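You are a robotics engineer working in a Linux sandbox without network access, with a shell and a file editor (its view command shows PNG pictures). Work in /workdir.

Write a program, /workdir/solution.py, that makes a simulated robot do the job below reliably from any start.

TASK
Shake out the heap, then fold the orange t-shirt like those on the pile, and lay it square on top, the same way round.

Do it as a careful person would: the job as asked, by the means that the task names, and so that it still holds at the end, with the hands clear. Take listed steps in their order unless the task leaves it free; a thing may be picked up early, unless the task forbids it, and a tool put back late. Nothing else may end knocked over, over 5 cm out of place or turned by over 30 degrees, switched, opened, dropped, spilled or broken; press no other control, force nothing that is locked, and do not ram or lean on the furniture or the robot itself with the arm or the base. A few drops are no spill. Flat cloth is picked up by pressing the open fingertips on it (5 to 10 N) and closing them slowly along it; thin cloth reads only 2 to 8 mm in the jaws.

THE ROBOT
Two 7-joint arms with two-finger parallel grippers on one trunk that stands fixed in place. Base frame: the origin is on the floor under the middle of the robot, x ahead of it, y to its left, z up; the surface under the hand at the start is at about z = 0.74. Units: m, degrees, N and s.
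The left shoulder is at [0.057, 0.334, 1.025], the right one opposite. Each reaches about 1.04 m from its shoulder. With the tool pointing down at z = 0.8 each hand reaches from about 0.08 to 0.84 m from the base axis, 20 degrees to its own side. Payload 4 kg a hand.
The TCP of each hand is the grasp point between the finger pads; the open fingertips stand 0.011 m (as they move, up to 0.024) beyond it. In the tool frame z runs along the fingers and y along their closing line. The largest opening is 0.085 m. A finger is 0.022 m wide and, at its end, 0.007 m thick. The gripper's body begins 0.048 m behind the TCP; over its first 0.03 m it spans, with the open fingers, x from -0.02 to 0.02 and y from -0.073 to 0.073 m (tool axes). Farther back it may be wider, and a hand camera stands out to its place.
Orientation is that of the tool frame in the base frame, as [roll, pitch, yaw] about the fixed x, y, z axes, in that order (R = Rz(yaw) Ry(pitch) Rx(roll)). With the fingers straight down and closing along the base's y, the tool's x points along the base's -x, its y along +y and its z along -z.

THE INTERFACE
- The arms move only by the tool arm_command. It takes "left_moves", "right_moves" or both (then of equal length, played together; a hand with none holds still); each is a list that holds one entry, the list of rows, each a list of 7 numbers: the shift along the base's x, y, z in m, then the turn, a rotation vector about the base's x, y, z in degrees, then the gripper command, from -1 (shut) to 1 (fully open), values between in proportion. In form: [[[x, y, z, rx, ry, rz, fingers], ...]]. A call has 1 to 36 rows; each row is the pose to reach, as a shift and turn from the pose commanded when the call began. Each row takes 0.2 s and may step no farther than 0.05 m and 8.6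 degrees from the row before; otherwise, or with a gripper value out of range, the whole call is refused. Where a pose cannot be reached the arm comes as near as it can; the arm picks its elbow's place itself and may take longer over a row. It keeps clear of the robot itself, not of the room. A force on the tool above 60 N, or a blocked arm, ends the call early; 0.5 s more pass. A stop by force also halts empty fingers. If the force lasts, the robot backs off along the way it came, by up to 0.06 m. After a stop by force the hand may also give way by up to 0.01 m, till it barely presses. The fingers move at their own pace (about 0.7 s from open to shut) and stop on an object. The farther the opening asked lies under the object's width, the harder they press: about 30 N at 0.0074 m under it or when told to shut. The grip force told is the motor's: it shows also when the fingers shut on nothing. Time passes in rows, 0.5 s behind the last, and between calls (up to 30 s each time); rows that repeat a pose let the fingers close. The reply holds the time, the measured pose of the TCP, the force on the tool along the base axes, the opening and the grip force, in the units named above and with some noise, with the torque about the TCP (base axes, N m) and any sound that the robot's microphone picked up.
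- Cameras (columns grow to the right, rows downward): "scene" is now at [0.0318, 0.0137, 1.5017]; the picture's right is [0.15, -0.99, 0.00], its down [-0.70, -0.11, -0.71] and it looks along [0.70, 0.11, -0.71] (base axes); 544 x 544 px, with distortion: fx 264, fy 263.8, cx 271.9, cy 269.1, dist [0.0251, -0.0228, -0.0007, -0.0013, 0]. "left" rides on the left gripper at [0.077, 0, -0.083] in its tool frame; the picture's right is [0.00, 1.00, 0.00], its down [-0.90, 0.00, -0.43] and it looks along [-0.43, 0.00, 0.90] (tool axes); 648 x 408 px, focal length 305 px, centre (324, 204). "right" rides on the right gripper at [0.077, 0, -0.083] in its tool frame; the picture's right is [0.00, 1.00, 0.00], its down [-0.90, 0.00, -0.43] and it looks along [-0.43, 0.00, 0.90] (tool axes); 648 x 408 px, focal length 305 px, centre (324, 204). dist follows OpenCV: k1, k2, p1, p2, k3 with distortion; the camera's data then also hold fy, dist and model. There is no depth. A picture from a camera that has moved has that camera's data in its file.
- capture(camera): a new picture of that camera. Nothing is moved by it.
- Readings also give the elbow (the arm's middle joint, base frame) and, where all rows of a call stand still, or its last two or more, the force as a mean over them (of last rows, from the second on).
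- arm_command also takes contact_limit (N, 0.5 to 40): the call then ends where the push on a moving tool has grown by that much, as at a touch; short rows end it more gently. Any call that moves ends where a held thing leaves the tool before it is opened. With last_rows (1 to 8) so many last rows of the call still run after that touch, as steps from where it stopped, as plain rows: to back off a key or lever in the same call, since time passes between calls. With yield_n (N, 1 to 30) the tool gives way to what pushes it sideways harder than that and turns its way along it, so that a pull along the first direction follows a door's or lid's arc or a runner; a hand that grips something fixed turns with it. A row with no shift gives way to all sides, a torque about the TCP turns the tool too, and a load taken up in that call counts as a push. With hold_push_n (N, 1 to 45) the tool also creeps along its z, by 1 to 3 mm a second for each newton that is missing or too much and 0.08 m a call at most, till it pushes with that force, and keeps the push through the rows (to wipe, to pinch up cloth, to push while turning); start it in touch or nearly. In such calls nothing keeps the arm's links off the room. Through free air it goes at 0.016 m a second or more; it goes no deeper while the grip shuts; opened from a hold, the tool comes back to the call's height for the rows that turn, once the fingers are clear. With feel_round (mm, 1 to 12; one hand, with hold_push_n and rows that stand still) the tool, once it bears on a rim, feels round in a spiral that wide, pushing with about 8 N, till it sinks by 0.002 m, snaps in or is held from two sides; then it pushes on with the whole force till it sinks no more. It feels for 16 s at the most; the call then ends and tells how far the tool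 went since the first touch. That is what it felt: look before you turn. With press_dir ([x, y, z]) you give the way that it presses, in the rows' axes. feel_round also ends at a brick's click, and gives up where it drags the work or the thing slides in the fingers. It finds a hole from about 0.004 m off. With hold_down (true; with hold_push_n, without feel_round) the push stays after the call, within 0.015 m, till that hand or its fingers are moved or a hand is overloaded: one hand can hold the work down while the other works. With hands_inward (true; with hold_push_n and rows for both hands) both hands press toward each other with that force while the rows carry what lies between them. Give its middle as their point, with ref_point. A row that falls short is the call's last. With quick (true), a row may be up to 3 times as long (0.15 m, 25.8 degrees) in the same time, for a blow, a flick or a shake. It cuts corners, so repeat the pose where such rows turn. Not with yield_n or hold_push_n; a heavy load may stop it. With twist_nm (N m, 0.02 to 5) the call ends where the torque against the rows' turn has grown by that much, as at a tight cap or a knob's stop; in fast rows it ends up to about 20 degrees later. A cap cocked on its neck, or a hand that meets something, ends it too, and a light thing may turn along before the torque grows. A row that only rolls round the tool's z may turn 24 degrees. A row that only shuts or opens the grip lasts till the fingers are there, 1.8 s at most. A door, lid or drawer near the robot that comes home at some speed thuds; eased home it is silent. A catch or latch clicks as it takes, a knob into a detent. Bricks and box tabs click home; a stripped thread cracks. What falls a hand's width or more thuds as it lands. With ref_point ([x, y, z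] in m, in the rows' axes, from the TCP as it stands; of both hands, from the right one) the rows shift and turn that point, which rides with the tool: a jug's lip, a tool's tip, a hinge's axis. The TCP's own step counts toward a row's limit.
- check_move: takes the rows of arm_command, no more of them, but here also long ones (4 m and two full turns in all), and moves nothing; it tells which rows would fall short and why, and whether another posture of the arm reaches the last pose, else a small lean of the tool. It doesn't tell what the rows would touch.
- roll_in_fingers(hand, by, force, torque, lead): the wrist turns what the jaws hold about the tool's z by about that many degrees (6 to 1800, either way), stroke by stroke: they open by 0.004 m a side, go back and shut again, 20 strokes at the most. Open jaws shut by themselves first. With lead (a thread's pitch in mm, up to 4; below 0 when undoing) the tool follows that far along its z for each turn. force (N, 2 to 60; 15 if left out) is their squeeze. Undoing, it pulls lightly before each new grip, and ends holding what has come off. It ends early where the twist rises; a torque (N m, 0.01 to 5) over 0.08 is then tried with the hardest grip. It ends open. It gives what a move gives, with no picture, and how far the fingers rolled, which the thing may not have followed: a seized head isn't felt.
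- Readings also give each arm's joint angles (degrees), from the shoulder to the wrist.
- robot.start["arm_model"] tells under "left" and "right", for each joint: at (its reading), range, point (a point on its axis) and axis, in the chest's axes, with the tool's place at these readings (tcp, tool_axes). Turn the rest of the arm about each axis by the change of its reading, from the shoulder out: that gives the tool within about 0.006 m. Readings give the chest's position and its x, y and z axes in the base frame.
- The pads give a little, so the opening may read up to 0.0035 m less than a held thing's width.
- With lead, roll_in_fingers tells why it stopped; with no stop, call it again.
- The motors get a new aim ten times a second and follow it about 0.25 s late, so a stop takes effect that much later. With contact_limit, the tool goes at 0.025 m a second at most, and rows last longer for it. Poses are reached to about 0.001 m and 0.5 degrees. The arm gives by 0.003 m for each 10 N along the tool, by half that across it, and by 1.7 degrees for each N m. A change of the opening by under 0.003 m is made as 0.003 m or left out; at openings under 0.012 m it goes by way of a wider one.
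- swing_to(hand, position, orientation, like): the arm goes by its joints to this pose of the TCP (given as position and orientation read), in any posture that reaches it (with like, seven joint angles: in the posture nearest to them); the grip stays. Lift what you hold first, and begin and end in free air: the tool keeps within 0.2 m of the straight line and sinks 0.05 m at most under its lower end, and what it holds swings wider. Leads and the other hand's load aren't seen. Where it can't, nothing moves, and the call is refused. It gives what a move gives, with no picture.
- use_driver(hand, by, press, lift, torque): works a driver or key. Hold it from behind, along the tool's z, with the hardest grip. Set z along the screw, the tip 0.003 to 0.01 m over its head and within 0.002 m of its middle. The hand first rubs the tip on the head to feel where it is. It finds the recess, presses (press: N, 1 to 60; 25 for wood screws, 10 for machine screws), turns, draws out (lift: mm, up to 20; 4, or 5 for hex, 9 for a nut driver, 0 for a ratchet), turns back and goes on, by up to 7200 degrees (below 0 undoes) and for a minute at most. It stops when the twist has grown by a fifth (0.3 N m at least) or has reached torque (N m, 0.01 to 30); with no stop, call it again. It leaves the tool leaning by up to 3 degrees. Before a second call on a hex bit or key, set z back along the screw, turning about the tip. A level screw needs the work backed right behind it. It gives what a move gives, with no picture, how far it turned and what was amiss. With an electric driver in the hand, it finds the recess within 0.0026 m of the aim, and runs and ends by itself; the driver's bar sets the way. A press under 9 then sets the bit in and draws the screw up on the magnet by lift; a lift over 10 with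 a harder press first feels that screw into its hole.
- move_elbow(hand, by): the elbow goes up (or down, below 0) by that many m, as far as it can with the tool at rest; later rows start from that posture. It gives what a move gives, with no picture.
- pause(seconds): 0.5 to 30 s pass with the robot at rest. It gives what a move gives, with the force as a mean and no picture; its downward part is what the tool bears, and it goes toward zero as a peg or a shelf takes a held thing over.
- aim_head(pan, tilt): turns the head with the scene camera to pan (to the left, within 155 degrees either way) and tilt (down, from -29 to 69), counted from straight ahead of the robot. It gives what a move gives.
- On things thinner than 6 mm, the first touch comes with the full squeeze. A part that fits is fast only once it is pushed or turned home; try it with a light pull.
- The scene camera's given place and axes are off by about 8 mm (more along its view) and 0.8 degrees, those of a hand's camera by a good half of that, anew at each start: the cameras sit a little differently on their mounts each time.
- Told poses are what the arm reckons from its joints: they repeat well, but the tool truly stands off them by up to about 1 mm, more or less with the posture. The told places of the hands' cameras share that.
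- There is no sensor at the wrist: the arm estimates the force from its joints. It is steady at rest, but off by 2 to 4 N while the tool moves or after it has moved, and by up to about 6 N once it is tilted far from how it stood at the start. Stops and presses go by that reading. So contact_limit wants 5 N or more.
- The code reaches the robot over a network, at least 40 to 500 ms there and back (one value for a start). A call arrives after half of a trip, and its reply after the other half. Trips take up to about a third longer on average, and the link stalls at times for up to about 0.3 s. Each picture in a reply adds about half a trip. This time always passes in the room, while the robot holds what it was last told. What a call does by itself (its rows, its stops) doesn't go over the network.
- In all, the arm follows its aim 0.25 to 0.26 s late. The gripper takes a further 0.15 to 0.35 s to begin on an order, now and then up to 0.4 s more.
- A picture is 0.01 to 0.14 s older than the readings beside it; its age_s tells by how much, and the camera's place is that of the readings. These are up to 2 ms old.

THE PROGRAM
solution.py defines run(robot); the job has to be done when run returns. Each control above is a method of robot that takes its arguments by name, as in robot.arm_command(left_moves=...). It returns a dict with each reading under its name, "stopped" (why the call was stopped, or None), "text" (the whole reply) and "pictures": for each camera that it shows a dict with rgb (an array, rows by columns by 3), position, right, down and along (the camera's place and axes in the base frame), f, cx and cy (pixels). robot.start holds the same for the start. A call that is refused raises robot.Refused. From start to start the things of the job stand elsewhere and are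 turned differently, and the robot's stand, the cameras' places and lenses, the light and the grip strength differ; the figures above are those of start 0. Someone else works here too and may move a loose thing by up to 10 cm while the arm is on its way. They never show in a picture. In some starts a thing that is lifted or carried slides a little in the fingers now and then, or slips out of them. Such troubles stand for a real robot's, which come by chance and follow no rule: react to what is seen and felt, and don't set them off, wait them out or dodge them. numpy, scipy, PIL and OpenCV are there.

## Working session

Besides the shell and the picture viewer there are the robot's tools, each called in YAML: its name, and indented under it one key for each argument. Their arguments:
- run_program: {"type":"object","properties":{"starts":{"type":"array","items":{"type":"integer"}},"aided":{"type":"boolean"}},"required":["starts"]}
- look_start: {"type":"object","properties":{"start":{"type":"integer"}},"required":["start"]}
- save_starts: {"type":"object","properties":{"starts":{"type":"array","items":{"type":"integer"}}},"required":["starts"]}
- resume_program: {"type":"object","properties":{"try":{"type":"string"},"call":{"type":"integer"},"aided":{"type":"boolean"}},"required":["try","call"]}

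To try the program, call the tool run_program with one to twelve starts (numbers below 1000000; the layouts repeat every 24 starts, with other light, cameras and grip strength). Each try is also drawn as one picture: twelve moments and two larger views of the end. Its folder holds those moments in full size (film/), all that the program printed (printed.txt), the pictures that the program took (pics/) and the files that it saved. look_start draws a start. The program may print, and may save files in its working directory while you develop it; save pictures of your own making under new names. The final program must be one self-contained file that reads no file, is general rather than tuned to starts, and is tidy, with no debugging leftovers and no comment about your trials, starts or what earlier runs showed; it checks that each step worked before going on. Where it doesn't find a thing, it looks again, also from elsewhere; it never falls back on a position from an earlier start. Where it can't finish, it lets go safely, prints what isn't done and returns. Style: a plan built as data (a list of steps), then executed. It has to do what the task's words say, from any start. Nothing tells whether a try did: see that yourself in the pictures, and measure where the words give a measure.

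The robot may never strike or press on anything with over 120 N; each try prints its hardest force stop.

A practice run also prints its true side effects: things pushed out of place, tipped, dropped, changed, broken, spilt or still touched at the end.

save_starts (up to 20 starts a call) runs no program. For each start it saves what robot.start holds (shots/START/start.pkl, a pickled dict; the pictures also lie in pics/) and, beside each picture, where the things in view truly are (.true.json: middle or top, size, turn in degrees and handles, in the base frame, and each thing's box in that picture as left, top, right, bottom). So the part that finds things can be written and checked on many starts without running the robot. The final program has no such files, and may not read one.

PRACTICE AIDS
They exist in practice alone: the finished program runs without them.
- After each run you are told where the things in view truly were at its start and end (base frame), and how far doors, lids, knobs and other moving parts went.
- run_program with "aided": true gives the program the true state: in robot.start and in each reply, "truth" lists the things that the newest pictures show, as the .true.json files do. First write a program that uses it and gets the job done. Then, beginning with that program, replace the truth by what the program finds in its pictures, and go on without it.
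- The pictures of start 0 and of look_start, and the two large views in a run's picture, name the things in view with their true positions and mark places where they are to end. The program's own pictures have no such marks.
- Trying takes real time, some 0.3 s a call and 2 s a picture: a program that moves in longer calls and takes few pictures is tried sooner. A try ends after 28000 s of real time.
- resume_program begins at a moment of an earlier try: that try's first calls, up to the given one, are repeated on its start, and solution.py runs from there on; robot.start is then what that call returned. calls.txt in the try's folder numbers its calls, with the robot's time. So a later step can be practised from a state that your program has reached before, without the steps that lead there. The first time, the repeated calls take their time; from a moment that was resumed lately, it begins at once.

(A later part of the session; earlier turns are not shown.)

```bash
cd /workdir; cat src/a_motion.py src/b_vision.py
```

```text
"""Shake out the heap, fold the orange t-shirt and lay it on the pile."""
from collections import namedtuple
from contextlib import suppress

import cv2
import numpy as np
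from scipy.ndimage import maximum_filter1d
from scipy.optimize import least_squares
from scipy.spatial.distance import cdist
from scipy.spatial.transform import Rotation
from scipy.stats import theilslopes

TABLE = 0.74
PILE_HEIGHT = 0.041
HANDS = ("left", "right")
SIDE = {"left": 1, "right": -1}
OTHER = {"left": "right", "right": "left"}
SHOULDER = {h: np.array([0.057, 0.334 * SIDE[h], 1.025]) for h in HANDS}
WRIST_BACK, WRIST_NEAREST, WRIST_FARTHEST = 0.31, 0.27, 0.705
CAMERA_MOUNT = np.array([0.077, 0.0, -0.083])
CLEAR_VIEW = np.array([-0.23, 0.0, 0.973])
WIDE, SHUT = 0.085, 0.0
HOME_JOINTS = np.array([-52, 34, -63, 82, 30, 82, -11])

HALF_PATTERN = np.array([[0.0, 0.18], [0.28, 0.18], [0.258, 0.235], [0.345, 0.285], [0.405, 0.18], [0.445, 0.06], [0.427, 0.03]])
PATTERN = np.vstack([HALF_PATTERN, HALF_PATTERN[::-1] * [1, -1]]) - [0.22, 0]
PRINT = np.array([0.08, 0.0])
FOLDED_WIDTH, FOLDED_LENGTH, HEM_WIDTH = 0.215, 0.244, 0.206
TOWARD_ROBOT = np.array([-1.0, 0.0])

# A way to hold the shirt up: how far the hands draw apart at most (in all, and from where they gripped), how much the
# fingers lean inward, the path that lays it down (distance beyond the laying place, height), where the collar points then.
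Hold = namedtuple("Hold", "span draw splay path collar")
BY_TIPS = Hold(0.46, 0.46, 20, ((0.415, 0.44), (0.365, 0.325), (0.09, 0.05), (0, 0.01)), -90)
BY_TOP = Hold(0.46, 0.04, 20, ((0.51, 0.47), (0.49, 0.41), (0.36, 0.33), (0.08, 0.05), (0, 0.01)), 180)
BY_HEM = Hold(0.33, 0.07, 15, ((0.51, 0.49), (0.49, 0.42), (0.4, 0.35), (0.115, 0.055), (0.025, 0.009)), 0)
BY_SIDE = Hold(0.425, 0.025, 10, ((0.53, 0.48), (0.49, 0.35), (0.3, 0.27), (0.07, 0.055), (0, 0.008)), -90)
BY_CREASE = Hold(0.47, 0.015, 0, ((0.45, 0.42), (0.39, 0.29), (0.25, 0.22), (0.065, 0.05), (0, 0.006)), -90)


class Setback(Exception):
    """A step did not give what the next one needs."""


class Tangle(Setback):
    """The shirt has to be shaken out anew."""


def require(condition, trouble, kind=Setback):
    if not condition:
        raise kind(trouble)


# ---------------------------------------------------------------- geometry

def unit(v):
    return np.asarray(v, float) / max(np.linalg.norm(v), 1e-9)


def heading(v):
    return float(np.degrees(np.arctan2(v[1], v[0])))


def direction(degrees):
    return np.array([np.cos(np.radians(degrees)), np.sin(np.radians(degrees))])


def across(v):
    """The plane vector v, turned a quarter to the left."""
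    return np.array([-v[1], v[0]])


def above(xy, height):
    return np.array([xy[0], xy[1], TABLE + height])


def nearest_turn(angle, wanted, period=180.0):
    return wanted + (angle - wanted + period / 2) % period - period / 2


def line_turn(left, right):
    """How far the line between two hands is turned from lying side by side."""
    return nearest_turn(heading(left - right) - 90, 0, 360)


def tilt(lean):
    return Rotation.from_rotvec([lean[1], -lean[0], 0], degrees=True).as_matrix()


def tool(yaw, lean=(0.0, 0.0)):
    """Fingers down with the hand camera on the side `yaw`; the tips then lean out by `lean` (x, y degrees)."""
    return tilt(lean) @ Rotation.from_euler("z", yaw, degrees=True).as_matrix() @ np.diag([1.0, -1.0, -1.0])


def in_reach(hand, point, axes, margin=0.0):
    """Whether the wrist is within the arm's range and not bent too far."""
    arm = point - WRIST_BACK * axes[:, 2] - SHOULDER[hand]
    length, bend = np.linalg.norm(arm), np.degrees(np.arccos(unit(arm) @ axes[:, 2]))
    return WRIST_NEAREST - margin < length < WRIST_FARTHEST + margin and bend < 120 + 115 * (WRIST_FARTHEST + margin - length)


def outwards(hand, point):
    """The way to lean the fingers so that the wrist comes into the arm's range."""
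    offset = point[:2] - SHOULDER[hand][:2]
    return unit(offset) * (1 if np.linalg.norm(offset) > 0.38 or point[2] > TABLE + 0.25 else -1)


def reachable(hand, point, axes, opening):
    """The pose, leaning about its fingertips as much more as the arm needs to get there."""
    tips = point + fingertip(opening) * axes[:, 2]
    for more in range(91):
        leaning = tilt(more * outwards(hand, tips)) @ axes
        point = tips - fingertip(opening) * leaning[:, 2]
        if in_reach(hand, point, leaning):
            break
    return point, leaning, opening


def grip_pose(tips, yaw, lean=(0.0, 0.0)):
    """The hand with its shut fingertips at a point."""
    axes = tool(yaw, lean)
    return tips - fingertip(SHUT) * axes[:, 2], axes


def view_pose(hand, target, distance, yaw=0.0, lean=13.0):
    """The open hand placed so that its camera sees the target clear of the fingers."""
    for more in range(0, 61, 2):
        axes = tool(yaw, lean * direction(yaw) + more * outwards(hand, target))
        point = target - axes @ (distance * CLEAR_VIEW + CAMERA_MOUNT)
        if in_reach(hand, point, axes):
            break
    return point, axes, WIDE


def pinch_pose(hand, xy, closing, opening, yaw_near=0.0, height=0.0, lean_near=0.0):
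    """Both fingertips pressed down about xy, closing along `closing` or as nearly so as the arm can reach."""
    wanted = nearest_turn(heading(closing) + 90, yaw_near)
    choices = sorted(((turn, lean) for turn in range(-90, 91, 5) for lean in range(-24, 37, 2)),
                     key=lambda c: 2 * abs(c[0]) + abs(c[1] - lean_near))
    for turn, lean in choices:
        way = direction(wanted + turn)
        axes = tool(wanted + turn, lean * way)
        tips = above(xy + way * np.clip(lean, -15, 15) * 0.0004, height + 0.011 * np.sin(np.radians(abs(lean))))
        point = tips - fingertip(opening) * axes[:, 2]
        if in_reach(hand, point, axes):
            return point, axes, opening
    raise Tangle("the cloth lies out of reach")


def fingertip(opening):
    """How far the fingertips stand beyond the TCP."""
    return 0.011 + 0.0135 * (1 - (opening / WIDE) ** 2)


# ------------------------------------------------------------------ motion

class Arms:
    """Moves the hands through absolute poses: (position, axes, opening), None to keep."""

    def __init__(self, robot):
        self.robot = robot
        self.state = robot.start
        self.aim, self.home = {}, {h: np.array([0.5, 0.45 * SIDE[h], 1.03]) for h in HANDS}
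        self.opening = {h: self.gap(h) if self.gap(h) > 0.012 else SHUT for h in HANDS}
        self.resync()

    def position(self, hand):
        return np.array(self.state[hand + "_position"])

    def axes(self, hand):
        return Rotation.from_euler("xyz", self.state[hand + "_orientation"], degrees=True).as_matrix()

    def tips(self, hand):
        return self.position(hand) + fingertip(self.opening[hand]) * self.axes(hand)[:, 2]

    def yaw(self, hand):
        """The yaw that `tool` would be given for the hand as it stands."""
        axes = self.aim[hand][1]
        return heading(Rotation.align_vectors([[0, 0, -1]], [axes[:, 2]])[0].apply(axes[:, 0]))

    def force(self, hand):
        return np.array(self.state[hand + "_force"])

    def gap(self, hand):
        return self.state[hand + "_finger_gap"]

    def holds(self, hand):
        return self.opening[hand] == SHUT and self.gap(hand) > 0.0006

    def resync(self, hands=HANDS):
        for hand in hands:
            self.aim[hand] = (self.position(hand), self.axes(hand))

    def wait(self, seconds):
        self.state = self.robot.pause(seconds=seconds)

    def unwind(self, hand):
        """Swing an empty hand home, if its arm has drifted toward the limits of its joints."""
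        if np.abs(self.state[hand + "_joint angles"] - HOME_JOINTS).max() > 32:
            with suppress(self.robot.Refused):
                self.state = self.robot.swing_to(hand=hand, position=self.home[hand].tolist(),
                                                 orientation=[180, 0, 0], like=HOME_JOINTS.tolist())
                self.resync([hand])

    def move(self, *keys, step=0.045, hold=0, **options):
        """Pass through the keys, each {hand: pose} and maybe its own "step". Tells why it stopped."""
        hands = [h for h in HANDS if any(h in key for key in keys)]
        tracks = {h: [(*self.aim[h], self.opening[h])] for h in hands}
        for key in keys:
            legs, rows = {}, 1
            for hand in hands:
                start = tracks[hand][-1]
                given = (*key.get(hand, ()), None, None, None)
                end = [old if new is None else new for old, new in zip(start, given)]
                if not in_reach(hand, *end[:2], margin=0.004):
                    end = reachable(hand, *end)
                turn = Rotation.from_matrix(end[1] @ start[1].T).as_rotvec()
                need = max(np.linalg.norm(end[0] - start[0]) / key.get("step", step),
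                           np.degrees(np.linalg.norm(turn)) / 8.0)
                rows = max(rows, int(np.ceil(need - 1e-6)))
                legs[hand] = start, end, turn
            for hand, (start, end, turn) in legs.items():
                for part in np.arange(1, rows + 1) / rows:
                    tracks[hand].append((start[0] + part * (end[0] - start[0]),
                                         Rotation.from_rotvec(part * turn).as_matrix() @ start[1], end[2]))
        tracks = {h: track[1:] + track[-1:] * hold for h, track in tracks.items()}
        for first in range(0, len(tracks[hands[0]]), 36):
            stopped = self._play({h: track[first:first + 36] for h, track in tracks.items()}, options)
            if stopped:
                return stopped
        return None

    def _play(self, tracks, options):
        moves = {}
        for hand, track in tracks.items():
            origin, axes = self.aim[hand]
            moves[hand + "_moves"] = [[
                [*(p - origin).tolist(), *Rotation.from_matrix(r @ axes.T).as_rotvec(degrees=True).tolist(),
                 float(np.clip(2 * opening / WIDE - 1, -1, 1))] for p, r, opening in track]]
        self.state = self.robot.arm_command(**moves, **options)
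        stopped = self.state["stopped"]
        for hand, track in tracks.items():
            self.aim[hand], self.opening[hand] = track[-1][:2], track[-1][2]
            lag = np.linalg.norm(self.position(hand) - self.aim[hand][0]) - 0.001 * np.linalg.norm(self.force(hand))
            if lag > 0.02 and not stopped:
                stopped = f"the {hand} hand fell short"
            if stopped or lag > 0.004:
                self.resync([hand])
        return stopped

# ----------------------------------------------------------------- cameras

def project(picture, points):
    offset = np.asarray(points, float) - picture["position"]
    depth = np.maximum(offset @ picture["along"], 1e-3)
    x, y = offset @ picture["right"] / depth, offset @ picture["down"] / depth
    if picture.get("dist") is not None:
        k1, k2, p1, p2, k3 = picture["dist"]
        r2 = np.minimum(x * x + y * y, 2.5)
        radial = 1 + r2 * (k1 + r2 * (k2 + r2 * k3))
        x, y = (x * radial + 2 * p1 * x * y + p2 * (r2 + 2 * x * x),
                y * radial + p1 * (r2 + 2 * y * y) + 2 * p2 * x * y)
    return np.stack([picture["cx"] + picture["f"] * x,
                     picture["cy"] + picture.get("fy", picture["f"]) * y], axis=-1)


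def camera_axes(picture):
    return np.array([picture["right"], picture["down"], picture["along"]], float).T


def remounted(picture, mount):
    """The picture with its camera shifted and turned by `mount`, given in the camera's axes."""
    axes = camera_axes(picture)
    right, down, along = (axes @ Rotation.from_rotvec(mount[3:]).as_matrix()).T
    return dict(picture, position=picture["position"] + axes @ mount[:3], right=right, down=down, along=along)


def unobstructed(picture):
    """The part of a picture that the robot's own fingers and arms leave free."""
    rows, columns = picture["rgb"].shape[:2]
    free = np.full((rows, columns), 255, np.uint8)
    if picture["camera"] in HANDS:
        finger = np.array([[0, 360], [75, 330], [165, 232], [242, 232], [242, 320], [200, 408], [0, 408]])
        for outline in (finger, finger * [-1, 1] + [columns, 0]):
            cv2.fillPoly(free, [outline], 0)
    for joint in picture.get("arm_points", ()):
        depth = (joint - picture["position"]) @ picture["along"]
        if depth > 0.08:
            cv2.circle(free, np.int32(project(picture, joint)).tolist(), int(0.05 * picture["f"] / depth), 0, -1)
    return free


class Sheet:
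    """A picture redrawn on a plane, with the first axis along the rows and the second along the columns."""

    def __init__(self, picture, origin, first, second, size, cell=0.002):
        self.origin, self.cell = np.asarray(origin, float), cell
        self.basis = np.array([first, second], float)
        grid = np.mgrid[:int(size[0] / cell), :int(size[1] / cell)].transpose(1, 2, 0)
        self.places = self.origin + cell * grid @ self.basis
        pixels = project(picture, self.places).astype(np.float32)
        self.rgb = cv2.remap(picture["rgb"], pixels, None, cv2.INTER_CUBIC)
        self.seen = cv2.remap(unobstructed(picture), pixels, None, cv2.INTER_NEAREST) > 0

    def place(self, pixels):
        """Base-frame places of (column, row) pixels."""
        return self.origin + self.cell * np.asarray(pixels, float)[..., ::-1] @ self.basis


def top_view(picture, height=0.004, cell=0.002):
    return Sheet(picture, [1.05, 0.7, TABLE + height], [-1, 0, 0], [0, -1, 0], (0.95, 1.5), cell)


def features(picture):
    """Features of the table top, as sight lines in the camera's axes, and their descriptors."""
    sheet = top_view(picture, 0.03, 0.0015)
    grey = cv2.cvtColor(sheet.rgb, cv2.COLOR_RGB2GRAY)
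    grey = cv2.convertScaleAbs(grey, alpha=128 / max(grey[sheet.seen].mean(), 1))
    points, codes = cv2.SIFT_create(1200, contrastThreshold=0.012).detectAndCompute(
        cv2.GaussianBlur(grey, (0, 0), 0.8), cv2.erode(sheet.seen.astype(np.uint8), np.ones((15, 15))))
    places = sheet.place(np.array([p.pt for p in points]).reshape(-1, 2) - 0.25)
    rays = (places - picture["position"]) @ camera_axes(picture)
    return rays / np.linalg.norm(rays, axis=1, keepdims=True), codes, places


def fit_mounts(pictures):
    """How the cameras truly sit on their mounts: the sight lines to matched features have to meet."""
    names = sorted({p["camera"] for p in pictures})
    found = [features(p) for p in pictures]
    pairs = []
    for i, (rays_i, codes_i, places_i) in enumerate(found):
        for j, (rays_j, codes_j, places_j) in enumerate(found[:i]):
            apart = np.linalg.norm(np.subtract(pictures[i]["position"], pictures[j]["position"]))
            if apart > 0.06 and min(len(rays_i), len(rays_j)) >= 2:
                near = (cdist(places_i, places_j) < 0.06).astype(np.uint8)
                matches = cv2.BFMatcher().knnMatch(codes_i, codes_j, k=2, mask=near)
                kept = [m[0] for m in matches if len(m) == 2 and m[0].distance < min(0.65 * m[1].distance, 260)]
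                pairs.append((i, j, rays_i[[m.queryIdx for m in kept]], rays_j[[m.trainIdx for m in kept]]))

    def misses(values):
        cameras = [remounted(p, values.reshape(-1, 6)[names.index(p["camera"])]) for p in pictures]
        out = [np.zeros(0)]
        for i, j, rays_i, rays_j in pairs:
            a, b = rays_i @ camera_axes(cameras[i]).T, rays_j @ camera_axes(cameras[j]).T
            base = unit(cameras[j]["position"] - cameras[i]["position"])
            na, nb = np.cross(base, a), np.cross(base, b)
            out.append(np.sum(na * b, axis=1) / np.sqrt(np.sum(na * na + nb * nb, axis=1)) * pictures[i]["f"])
        return np.concatenate(out)

    spread = np.concatenate([np.repeat([0.005, 0.008], 3) * (1 if n in HANDS else 1.7) for n in names])
    values = np.zeros(len(spread))
    for limit in (16.0, 3.0, 1.2):
        good = np.abs(misses(values)) < limit
        values = least_squares(lambda v: np.concatenate([misses(v)[good], 0.4 * v / spread]), values,
                               x_scale=spread, loss="soft_l1", f_scale=0.5).x
    return dict(zip(names, values.reshape(-1, 6))), int(good.sum())
```

```bash
cd /workdir; cat src/c_find.py
```

```text
# ------------------------------------------------------------------ finding

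def orangeness(sheet):
    red, green, blue = cv2.split(cv2.GaussianBlur(sheet.rgb.astype(np.float32), (0, 0), 0.7))
    return (2 * red - green - blue) / (red + green + blue + 10)


class Patch:
    """One connected piece of orange cloth on a sheet."""

    def __init__(self, sheet, contour):
        self.sheet = sheet
        self.mask = cv2.drawContours(np.zeros(sheet.seen.shape, np.uint8), [contour], 0, 1, -1) > 0
        self.outline = sheet.place(contour[:, 0])[:, :2]
        self.points = sheet.places[self.mask][:, :2]
        self.centre = self.points.mean(axis=0)
        self.area = len(self.points) * sheet.cell ** 2

    def print_points(self):
        """Where the dark print shows on the cloth."""
        tone, green = orangeness(self.sheet), self.sheet.rgb[..., 1]
        bare = ~self.mask | ~self.sheet.seen | ((tone < 0.2) & (green > np.median(green[self.mask])))
        inner = cv2.distanceTransform(np.uint8(~bare), cv2.DIST_L2, 3) * self.sheet.cell > 0.012
        return self.sheet.places[inner & (tone < 0.7 * np.median(tone[self.mask]))][:, :2]

    def shows_print(self):
        return len(self.print_points()) * self.sheet.cell ** 2 > 0.0002

    def edge(self, through, outward):
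        """Where the line through a place leaves the cloth."""
        offsets = self.outline - through
        on_line = np.abs(offsets @ across(outward)) < 0.004
        require(on_line.any(), "the cloth does not lie as it should")
        reach = offsets[on_line] @ outward
        return through + outward * reach[reach > reach.max() - 0.006].mean()

    def sides(self, through, way):
        """Where the line through a place leaves the cloth on either hand."""
        return np.array([self.edge(through, way), self.edge(through, -way)])

    def corners(self):
        """The outline's sharp convex corners, counter-clockwise, as places in `outline`."""
        back, ahead = (np.roll(self.outline, k, axis=0) - self.outline for k in (16, -16))
        turn = np.degrees(np.arctan2(back[:, 1] * ahead[:, 0] - back[:, 0] * ahead[:, 1], -np.sum(back * ahead, axis=1)))
        peaks = (turn > 52) & (turn == maximum_filter1d(turn, 31, mode="wrap"))
        return np.flatnonzero(peaks)

    def outermost(self, way):
        return self.outline[np.argmax(self.outline @ way)]

    def walk(self, start, distance, way):
        """The place on the outline that far from a start, to the side of `way`."""
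        ring = self.outline[np.abs(np.linalg.norm(self.outline - start, axis=1) - distance) < 0.0016]
        require(len(ring), "the cloth does not lie as it should")
        return ring[np.argmax(ring @ way)]

    def profile(self, origin, outward, offsets):
        """How far out the outline reaches at each of the offsets to the left of a line (nan: nowhere)."""
        reach, left = ((self.outline - origin) @ np.array([outward, across(outward)]).T).T
        return np.array([reach[on].max() if on.any() else np.nan for on in np.abs(left - offsets[:, None]) < 0.002])

    def side_line(self, origin, outward, offsets):
        """The straight line that a stretch of the outline follows: a point, its outward normal and the misfit."""
        reach = self.profile(origin, outward, offsets)
        require(not np.isnan(reach).any(), "the cloth does not lie as it should")
        slope, level = theilslopes(reach, offsets, method="joint")[:2]
        return origin + level * outward, unit(outward - slope * across(outward)), np.abs(reach - level - slope * offsets).mean()

    def neck(self, origin, up):
        """The left and right end of the collar's scoop in the outline beyond a place, if it shows."""
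        offsets = np.arange(-0.11, 0.111, 0.002)
        reach = self.profile(origin, up, offsets)
        scoops = [(np.nan_to_num(np.mean(np.linspace(reach[a], reach[b], b - a + 1) - reach[a:b + 1]), nan=-1), a, b)
                  for a in range(len(offsets)) for b in range(a + 44, min(a + 68, len(offsets)))]
        depth, a, b = max(scoops)
        return [origin + reach[i] * up + offsets[i] * across(up) for i in (b, a)] if depth > 0.004 else None

    def tip(self, near, outward, within):
        """The outline's outermost point near a place, and the way that the cloth points there."""
        close = self.outline[np.linalg.norm(self.outline - near, axis=1) < within]
        require(len(close), "the cloth's tip is not where it was seen")
        reach = close @ outward
        tip = close[reach > reach.max() - 0.002].mean(axis=0)
        behind = self.points[np.linalg.norm(self.points - tip, axis=1) < 0.035]
        return tip, unit(tip - behind.mean(axis=0)) if len(behind) else outward


def patches(sheet, without=None, least=0.004, sever=0.004):
    """The orange pieces on a sheet, largest first; bridges thinner than `sever` are cut."""
    mask = (orangeness(sheet) > 0.3) & sheet.seen
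    if without is not None:
        mask &= without.outside(sheet.places[..., :2]) > 0.012
    disc = cv2.getStructuringElement(cv2.MORPH_ELLIPSE, (int(sever / sheet.cell) | 1,) * 2)
    contours, _ = cv2.findContours(cv2.morphologyEx(np.uint8(mask), cv2.MORPH_OPEN, disc),
                                   cv2.RETR_EXTERNAL, cv2.CHAIN_APPROX_NONE)
    contours = [c for c in contours if cv2.contourArea(c) * sheet.cell ** 2 > least]
    return [Patch(sheet, c) for c in sorted(contours, key=cv2.contourArea, reverse=True)]


def other_cloth(picture):
    """The places where something lies that has neither the table's colour nor the shirt's."""
    sheet = top_view(picture, 0.01, 0.004)
    colour = cv2.GaussianBlur(sheet.rgb.astype(np.float32), (0, 0), 1.0)
    colour /= colour.sum(axis=2, keepdims=True) + 10
    orange = cv2.dilate(np.uint8(orangeness(sheet) > 0.3), np.ones((5, 5))) > 0
    table = np.median(colour[sheet.seen & ~orange], axis=0)
    odd = (np.linalg.norm(colour - table, axis=2) > 0.12) & sheet.seen & ~orange
    return sheet.places[cv2.morphologyEx(np.uint8(odd), cv2.MORPH_OPEN, np.ones((3, 3))) > 0][:, :2]


class Layout:
    """How a shirt lies, by the best fit of its pattern: `up` runs from the hem to the collar, `left` across."""

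    def __init__(self, shirt, expected):
        cell, middle = 0.005, 120
        inside = cv2.fillPoly(np.zeros((2 * middle + 1,) * 2, np.uint8), [np.int32(np.round(PATTERN / cell + middle))[:, ::-1]], 1)
        beyond, within = (np.minimum(cv2.distanceTransform(m, cv2.DIST_L2, 5) * cell, most)
                          for m, most in ((1 - inside, 0.06), (inside, 0.03)))
        outline, shifts = shirt.outline[::5], np.mgrid[-0.14:0.141:0.01, -0.14:0.141:0.01].reshape(2, -1).T
        trailed = outline[:, 0] > outline[:, 0].min() + 0.05
        self.shirt, self.chest = shirt, np.median(shirt.print_points(), axis=0) if shirt.shows_print() else None
        fits = []
        for angle in range(0, 360, 6):
            basis = np.array([direction(angle), direction(angle + 90)])
            cells = np.int32(np.round(((outline - shirt.centre) @ basis.T + shifts[:, None]) / cell)) + middle
            rows, columns = np.clip(cells, 0, 2 * middle).transpose(2, 0, 1)
            misfit = np.mean(beyond[rows, columns] + trailed * within[rows, columns], axis=1)
            if self.chest is not None:
                misfit += 0.15 * np.minimum(np.linalg.norm((self.chest - shirt.centre) @ basis.T + shifts - PRINT, axis=1), 0.15)
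            fits.append((misfit.min() - 0.0015 * (basis[0] @ expected > 0.7), basis, shifts[np.argmin(misfit)]))
        _, (self.up, self.left), shift = min(fits, key=lambda fit: fit[0])
        self.centre = shirt.centre - shift[0] * self.up - shift[1] * self.left

    def grip(self, corner):
        """Where and which way to close the fingers, to take a corner from both flanks."""
        tip, way = self.shirt.tip(corner, unit(corner - self.centre), 0.003)
        return tip - 0.014 * way, across(way)

    def left_first(self, grips):
        """Two grips in the order in which the hands can take them."""
        middle = 20 if grips[0][0][1] + grips[1][0][1] > 2 * self.shirt.centre[1] else -20
        return grips if abs(line_turn(grips[0][0], grips[1][0]) - middle) < 90 else grips[::-1]

    def sleeve(self, side):
        return self.shirt.outermost(self.up + 1.7 * side * self.left)

    def seam(self):
        """The left hem corner, the way its seam runs and the seam's mean bend; nothing if that side is not open."""
        if self.shirt.area < 0.06:
            return None
        corner = self.shirt.outermost(self.left - self.up)
        seam = np.array([self.shirt.walk(corner, distance, self.up + self.left) for distance in np.linspace(0.03, 0.18, 11)])
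        up, to_sleeve = unit(seam[-1] - seam[0]), self.sleeve(1) - corner
        bend = np.abs((seam - corner) @ across(up)).mean()
        fits = bend < 0.032 and up @ self.up > 0.8 and 0.315 < np.linalg.norm(to_sleeve) < 0.45 and to_sleeve @ across(up) > -0.015
        return (corner, up, bend) if fits else None

    def hem(self):
        """Grips at both hem corners, if the whole hem shows."""
        outline, corners = self.shirt.outline, self.shirt.corners()
        found = []
        for a, b in zip(corners, np.roll(corners, -1)):
            chord = outline[b] - outline[a]
            inward = across(unit(chord))
            bulge = np.abs((np.roll(outline, -a, axis=0)[:(b - a) % len(outline) + 1] - outline[a]) @ inward)
            if 0.24 < np.linalg.norm(chord) < 0.39 and bulge.mean() < 0.012 and inward @ self.up > 0.6:
                found.append((inward @ self.up, a, b))
        return self.left_first([self.grip(outline[i]) for i in max(found)[1:]]) if found else None

    def top(self, apart):
        """Grips at both sleeves or shoulders, if they lie that far apart."""
        tips = [self.sleeve(side) for side in (1, -1)]
        return self.left_first([self.grip(tip) for tip in tips]) if np.linalg.norm(tips[0] - tips[1]) > apart else None

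    def side(self):
        """Grips at the hem corner and the shoulder of the left side, if that side lies open."""
        seam, turn = self.seam(), heading(self.up)
        if seam is None or not -125 < turn < 30:
            return None
        corner, up, _ = seam
        sleeve, left = self.sleeve(1), across(up)
        if turn > -30:
            return [self.grip(corner), (self.grip(sleeve)[0], across(unit(sleeve - corner)))]
        shoulder = self.shirt.walk(sleeve, np.clip((sleeve - corner) @ left + 0.01, 0.02, 0.115), up - left)
        up = unit(shoulder - corner)
        return [self.grip(corner), (shoulder - 0.016 * up, across(up))]

    def crease(self):
        """Grips at both ends of the far fold line, if the shirt lies flat on its back with the collar to the right."""
        seam = self.chest is not None and abs(heading(self.up) + 90) < 30 and self.seam()
        neck = seam and self.shirt.neck(self.chest, self.up)
        if not neck:
            return None
        corner, up, bend = seam
        left, collar = across(up), np.mean(neck, axis=0)
        log("   seam", bend, (collar - corner) @ up, (corner - collar) @ left, (corner - self.chest) @ left, (collar - self.chest) @ up)
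        if not (bend < 0.0125 and abs(heading(up) + 90) < 14 and 0.445 < (collar - corner) @ up < 0.51 and (collar - self.chest) @ up > 0.115
                and abs((corner - collar) @ left - 0.18) < 0.03 and abs((corner - self.chest) @ left - 0.175) < 0.03):
            return None
        hem, top = self.shirt.walk(corner, 0.068, -up - left), self.shirt.walk(collar, 0.122, left)
        up = unit(top - hem)
        return [(hem + 0.016 * up, across(up)), (top - 0.016 * up, across(up))]

    def holds(self):
        """The ways to take the shirt up by something that hung free, each with its grips; the best first."""
        held, side, spread = self.shirt.outline[:, 0].min() + 0.2, self.side(), self.shirt.area > 0.125
        ways = [(BY_SIDE, spread and side), (BY_TOP, self.top(0.36 if spread else 0.42)), (BY_SIDE, side),
                (BY_HEM, self.hem()), (BY_TOP, spread and self.top(0.32))]
        return [(hold, grips) for hold, grips in ways if grips and max(place[0] for place, _ in grips) > held]


class Box:
    """A rectangle on the table; `up` runs along its length."""

    def __init__(self, centre, up, width, length):
        self.centre, self.up, self.left = np.asarray(centre, float), up, across(up)
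        self.width, self.length = width, length

    def at(self, up, left):
        return self.centre + up * self.up + left * self.left

    def corners(self):
        return np.array([self.at(a * self.length / 2, b * self.width / 2) for a in (1, -1) for b in (1, -1)])

    def outside(self, points):
        """How far the points lie outside (below 0: inside)."""
        offset = points - self.centre
        return np.maximum(np.abs(offset @ self.up) - self.length / 2, np.abs(offset @ self.left) - self.width / 2)


def fit_box(patch, up):
    """The rectangle that the outline follows, with its length about along `up`."""
    angle = nearest_turn(cv2.minAreaRect(np.float32(patch.outline))[2], heading(up), 90.0)
    sides = [np.ptp(np.percentile(patch.points @ direction(angle + a), [1, 99])) for a in (90, 0)]

    def box(v):
        return Box(v[:2], direction(np.degrees(v[2])), v[3], v[4])

    return box(least_squares(lambda v: box(v).outside(patch.outline), [*patch.centre, np.radians(angle), *sides],
                             loss="cauchy", f_scale=0.005).x)


def find_pile(picture, near=None):
    """The folded shirts: a full rectangle with the print on top. Its `up` points to the collar."""
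    sheet = top_view(picture, PILE_HEIGHT - 0.008)
    for sever in (0.01, 0.08, 0.13):
        found = []
        for patch in patches(sheet, least=0.03, sever=sever):
            if patch.area < 0.07 and patch.shows_print() and (near is None or np.linalg.norm(patch.centre - near) < 0.15):
                marks = patch.print_points()
                middle = np.median(marks, axis=0)
                marks = marks[np.linalg.norm(marks - middle, axis=1) < 0.1]
                box = fit_box(patch, unit(patch.centre - marks.mean(axis=0)))
                found.append((np.mean(np.abs(box.outside(patch.outline))), box))
        if found and min(f[0] for f in found) < 0.007:
            return min(found, key=lambda f: f[0])[1]
    return None


def find_front_edge(picture, pile):
    """The x of the table's front edge: the last long straight change of colour before the pile."""
    first = 0.19
    sheet = Sheet(picture, [first, pile.centre[1] - 0.6, TABLE], [1, 0, 0], [0, 1, 0],
                  (pile.corners()[:, 0].min() - first, 0.7))
    light = np.log(cv2.blur(sheet.rgb.astype(np.float32), (9, 1)) + 10)
    change = np.percentile(np.abs(light[4:] - light[:-4]).sum(axis=2), 60, axis=1)
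    last = np.flatnonzero(change > 0.5 * change.max())[-1]
    return first + sheet.cell * (2 + max(last - 6, 0) + np.argmax(change[max(last - 6, 0):last + 1]))
```

```bash
cd /workdir; cat src/e_job.py; cat src/dev.py; cat src/t2.py
```

```text
# ----------------------------------------------------------------- handling

class Job:
    """What is known about the table, and the moves that all steps share."""

    def __init__(self, robot):
        self.robot, self.arms = robot, Arms(robot)
        self.mounts = {}
        self.pile = self.pile_edge = self.front = self.near = self.middle = self.others = None
        self.span = self.twists = self.crease = None
        self.up, self.lays, self.over_pile = np.zeros(2), [], False

    def elapsed(self):
        return self.arms.state["clock"] - self.robot.start["clock"]

    def picture(self, camera):
        picture = dict(self.robot.capture(camera=camera)["pictures"][camera], camera=camera)
        if camera == "scene":
            picture["arm_points"] = []
            for hand in HANDS:
                tcp, back = self.arms.position(hand), -self.arms.axes(hand)[:, 2]
                joints = [tcp + 0.06 * back, tcp + WRIST_BACK * back, self.arms.state[hand + "_elbow"], SHOULDER[hand]]
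                picture["arm_points"] += [p for a, b in zip(joints, joints[1:]) for p in np.linspace(a, b, 12)]
        return remounted(picture, self.mounts.get(camera, np.zeros(6)))

    def look(self, hand, xy, distance):
        """A picture from above with one hand's camera."""
        self.go({hand: view_pose(hand, above(xy, 0), distance)}, hold=1)
        return self.picture(hand)

    def note_pile(self, picture, least=0.0):
        """Take the pile's place from a picture, if it shows and has moved that far; the work is done beside it."""
        old = self.pile
        pile = find_pile(picture, old and old.centre)
        if pile is None or (old and (pile.up @ old.up < 0.8 or np.linalg.norm(pile.centre - old.centre) < least)):
            return False
        self.pile, self.pile_edge = pile, pile.corners()[:, 1].min()
        self.middle = self.pile_edge - 0.325
        self.arms.home["right"][1] = min(self.middle - 0.32, -0.45)
        return True

    def overview(self, least=0.015):
        """A picture with the head camera, from which the pile's place is kept up to date."""
        picture = self.picture("scene")
        self.note_pile(picture, least)
        return picture

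    def pieces(self, height, picture=None):
        """The orange pieces beside the pile, taken to lie that high; the largest first."""
        return [p for p in patches(top_view(picture or self.picture("scene"), height), without=self.pile, least=0.002)
                if abs(p.centre[1] - self.middle) < 0.5 and p.centre[0] > self.front - 0.05]

    def shirt(self, height, picture=None):
        found = self.pieces(height, picture)
        require(found, "the shirt is not in view")
        return found[0]

    def is_clear(self, places):
        """Which of the places lie on the table, away from the pile and from other cloth."""
        places = np.asarray(places)
        away = cdist(places, self.others).min(axis=1) > 0.028 if len(self.others) else True
        return away & (self.pile.outside(places) > 0.025) & (places[:, 0] > self.front + 0.01)

    def lane(self, x):
        return np.array([x, self.middle])

    def holding(self):
        return [hand for hand in HANDS if self.arms.holds(hand)]

    def go(self, *keys, **options):
        """Move, and see that the move ran through and that each hand still has what it had."""
        had = self.holding()
        stopped = self.arms.move(*keys, **options)
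        if any(self.arms.opening[hand] == SHUT and not self.arms.holds(hand) for hand in had):
            raise Tangle("the cloth slipped out of the fingers")
        if stopped and "contact_limit" not in options:
            raise Setback(stopped)
        return stopped

    def shifted(self, hands, shift, opening=None):
        return {hand: (self.arms.aim[hand][0] + shift, None, opening) for hand in hands}

    def raised(self, hands, height):
        return {hand: (np.maximum(self.arms.aim[hand][0], [-1, -1, TABLE + height]),) for hand in hands}

    def park(self, hands=HANDS):
        """Take empty hands up and out of the head camera's view."""
        self.go(self.raised(hands, 0.15), {h: (self.arms.home[h], tool(0), WIDE) for h in hands})
        for hand in hands:
            self.arms.unwind(hand)

    def let_go(self, hands):
        if hands:
            self.arms.move(self.shifted(hands, [0, 0, 0.003], 0.05))
            self.arms.move(self.raised(hands, 0.15))
            for hand in hands:
                self.arms.unwind(hand)
            self.park(hands)

    def release(self):
        """Put down whatever the hands hold, and take them clear."""
        held = self.holding()
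        if held and self.arms.tips(held[0])[2] > TABLE + 0.06:
            self.let_go([hand for hand in HANDS if hand not in held])
            shift = above(self.lane(self.near + 0.15), 0.05) - np.mean([self.arms.tips(h) for h in held], axis=0)
            self.arms.move(self.shifted(held, shift * [1, 1, 0]), self.shifted(held, shift))
        self.let_go(HANDS)

    def pinch(self, poses):
        """Press the open fingertips on the cloth, close them and see that each hand got hold."""
        def lifted(height, opening=None):
            return {h: (p + [0, 0, height], axes, gap if opening is None else opening)
                    for h, (p, axes, gap) in poses.items()}

        self.go(lifted(0.08), lifted(0.02), dict(lifted(0.0), step=0.008))
        note(self.arms, "down")
        self.go(lifted(0.002, SHUT))
        if any(self.arms.gap(hand) > 0.012 for hand in poses):
            self.arms.wait(0.8)
        note(self.arms, "closed")
        require(all(self.arms.holds(hand) for hand in poses), "the fingers did not get hold of the cloth")

    def take_tip(self, hand, guess, outward):
        """Look closely at a tip of the cloth and pinch it from both flanks."""
        tip, way = self.shirt(0.006, self.look(hand, guess, 0.26)).tip(guess, outward, 0.06)
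        log("tip", hand, guess, outward, tip, way)
        self.pinch({hand: pinch_pose(hand, tip - 0.014 * way, across(way), 0.04, heading(tip - SHOULDER[hand][:2]))})

    def line_poses(self, grips, opening, height=0.0, lean=0.0):
        """The poses to pinch at two places, left hand first, with the wrists set so that they can come side by side."""
        places = [place for place, _ in grips]
        require(self.is_clear(places).all(), "something is in the way where the shirt has to be taken", Tangle)
        require(abs(line_turn(*places)) < 112, "the arms would have to cross", Tangle)
        return {h: pinch_pose(h, place, closing, opening, line_turn(*places) / 2 - 30 * SIDE[h], height, lean * SIDE[h])
                for h, (place, closing) in zip(HANDS, grips)}

    def can_take(self, grips):
        try:
            return bool(grips and self.line_poses(grips, 0.04))
        except Tangle:
            return False

    def take_line(self, *how):
        self.pinch(self.line_poses(*how))

    def lift_and_lay(self, hold, grips, opening=0.04, slack=0.01):
        self.take_line(grips, opening)
        most = min(hold.span, np.linalg.norm(grips[0][0] - grips[1][0]) + hold.draw)
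        self.carry(self.lane(self.near + 0.26), hold.path[0][1] + 0.07, 0, hold.splay, slack, most)
        self.lay(hold, most)

    def held_line(self):
        """The middle and the turn of the line between the hands; notes its length and how the wrists stand to it."""
        left, right = (self.arms.tips(hand)[:2] for hand in HANDS)
        turn = line_turn(left, right)
        self.span = float(np.linalg.norm(left - right))
        self.twists = {hand: self.arms.yaw(hand) - turn for hand in HANDS}
        return (left + right) / 2, turn

    def line(self, middle, height, turn, splay):
        """Both hands holding their line of cloth: side by side, or turned from there to the left."""
        left = direction(90 + turn)
        return {h: grip_pose(above(middle + SIDE[h] * self.span / 2 * left, height), twist + turn, -splay * SIDE[h] * left)
                for h, twist in self.twists.items()}

    def carry(self, end, height, turn, splay, slack=0.0, most=1.0):
        """Lift the line of cloth and take it to another place and turn."""
        start, turned = self.held_line()
        self.span = min(self.span - slack, most)
        low = self.arms.tips("left")[2] - TABLE
        self.go(*[self.line(start + part * (end - start), low + rise * (height - low), turned + part * (turn - turned), splay)
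                  for rise, part in ((0.15, 0.03), (0.35, 0.15), (0.55, 0.35), (0.75, 0.55), (0.9, 0.8), (1, 1))])

    def shake(self, hands):
        strokes = [self.shifted(hands, [0, 0, z]) for z in (-0.09, -0.09, 0, 0) * 2]
        self.go(*strokes, step=0.1, quick=True)

    def stretch(self, most):
        """Draw the hands apart until the cloth between them is taut."""
        if self.span < most - 0.004:
            apart = {h: (self.arms.aim[h][0] + [0, SIDE[h] * (most - self.span) / 2, 0],) for h in HANDS}
            taut = self.go(apart, step=0.01, contact_limit=5)
            self.span = self.arms.tips("left")[1] - self.arms.tips("right")[1] - (0.01 if taut else 0)
            note(self.arms, f"stretch {self.span:.3f}")

    def lay(self, hold, span):
        """Shake the hanging shirt and pull it taut; lower it while drawing it over the table, and let go."""
        self.lays.append(hold)
        self.up = direction(hold.collar)
        self.shake(HANDS)
        self.stretch(span)
        snap(self, "hang")
        start, *path = [self.line(self.lane(self.near + x), height, 0, hold.splay) for x, height in hold.path]
        self.go(start, hold=2)
        self.go(*path, step=0.035)
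        self.set_down(TOWARD_ROBOT)

    def set_down(self, way, rim=0.028):
        """Release an edge that was just laid down, brush the rim that was in the jaws flat along `way`, and go clear."""
        self.go(self.shifted(HANDS, [0, 0, 0], 0.024))
        self.go(self.shifted(HANDS, [*(rim + 0.008) * way, 0]), self.shifted(HANDS, [*(rim + 0.03) * way, 0.04]), step=0.015)
        self.park()

    def turn_over(self, ends, flaps, out, height, splay=0.0):
        """Carry the held edge in an arc over a fold line, which lies `flaps` from the `ends` toward `out`."""
        left = unit(ends[0] - ends[1])
        keys = [{} for _ in range(8)]
        for hand, end, flap in zip(HANDS, ends, flaps):
            start, yaw = self.arms.tips(hand)[:2], self.arms.yaw(hand)
            fold = end + flap * out
            first = np.arccos(np.clip((start - fold) @ out / flap, -1, 1))
            aside = (start - fold) @ across(out) * across(out)
            for key, part in zip(keys, np.linspace(0, 1, 9)[1:]):
                angle = first + part * (np.pi - first)
                place = fold + flap * np.cos(angle) * out + (1 - part) * aside
                key[hand] = grip_pose(above(place, part * height + 0.72 * flap * np.sin(angle)), yaw, -splay * SIDE[hand] * left)
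        self.go(*keys, step=0.03)

import time as _time, pickle as _pickle, traceback as _tb
_T0=_time.time(); _N=[0]
def log(*a):
    with np.printoptions(precision=4,suppress=True,linewidth=250):
        with open('log.txt','a') as f: f.write(' '.join(f'{x:.4f}' if isinstance(x,float) else str(x) for x in a)+'\n')
def note(arms,tag):
    r=arms.state
    log(f"[{_time.time()-_T0:5.0f}s clk {r['clock']:.1f}] {tag}", *[f"{h[0]}:{np.round(arms.position(h),3).tolist()} F{r[h+'_force']} g{r[h+'_finger_gap']:.4f}" for h in HANDS], (r['stopped'] or '')[:60])
def dump(**k):
    _N[0]+=1; _pickle.dump(k,open(f'dump{_N[0]:02d}.pkl','wb'))
class Spy:
    def __init__(s,r): s._r=r; s.start=r.start; s.Refused=r.Refused; s.truth=r.start.get('truth'); s.n=0; s.pics=0
    def __getattr__(s,n):
        def f(**k):
            s.n+=1; out=getattr(s._r,n)(**k)
            if n=='capture': s.truth=out.get('truth'); s.pics+=1
            else:
                with open('text.txt','a') as g: g.write(f"#{s.n} {n} "+' | '.join(l for l in out['text'].split('\n') if not any(w in l for w in('torque','force:','gap:','chest','head pan','truth')))[:1200]+'\n')
            return out
        return f
def truth(job,tag):
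    note(job.arms,f'#{job.robot.n} pic{job.robot.pics} '+tag)
    for t in job.robot.truth or []:
        if t.get('name')=='orange t-shirt': log('    T',{k:v for k,v in t.items() if k not in('name','box','centre')})
def snap(job,tag):
    job.picture('scene'); truth(job,tag)
def save_job(job):
    _pickle.dump({k:v for k,v in job.__dict__.items() if k in('mounts','front','near','pile_edge','middle','span','twists','up','crease','others','over_pile')}|{'lays':[tuple(h) for h in job.lays]}|{'pile':job.pile.__dict__},open('job.pkl','wb'))
def restore(robot,d):
    job=Job(Spy(robot)); J=_pickle.loads(d); p=J.pop('pile'); job.__dict__.update(J); job.pile=Box(p['centre'],p['up'],p['width'],p['length']); job.lays=[Hold(*h) for h in job.lays]; job.arms.home['right'][1]=min(job.middle-0.32,-0.45); save_job(job); return job
class OutOfTime(Exception): pass
CAP=(520,660); RESUME=None
def budget(job,index=3):
    if job.arms.state['clock']>CAP[index>3]: raise OutOfTime()
def resumed(robot,steps,job):
    if RESUME is None: return 0,job
    job=restore(robot,RESUME[0]); exec(RESUME[2]); return steps.index(globals()[RESUME[1]]),job
_run=run
def run(robot):
    try: _run(robot)
    except OutOfTime: log('OUT OF TIME')
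    except Exception: log(_tb.format_exc())
```

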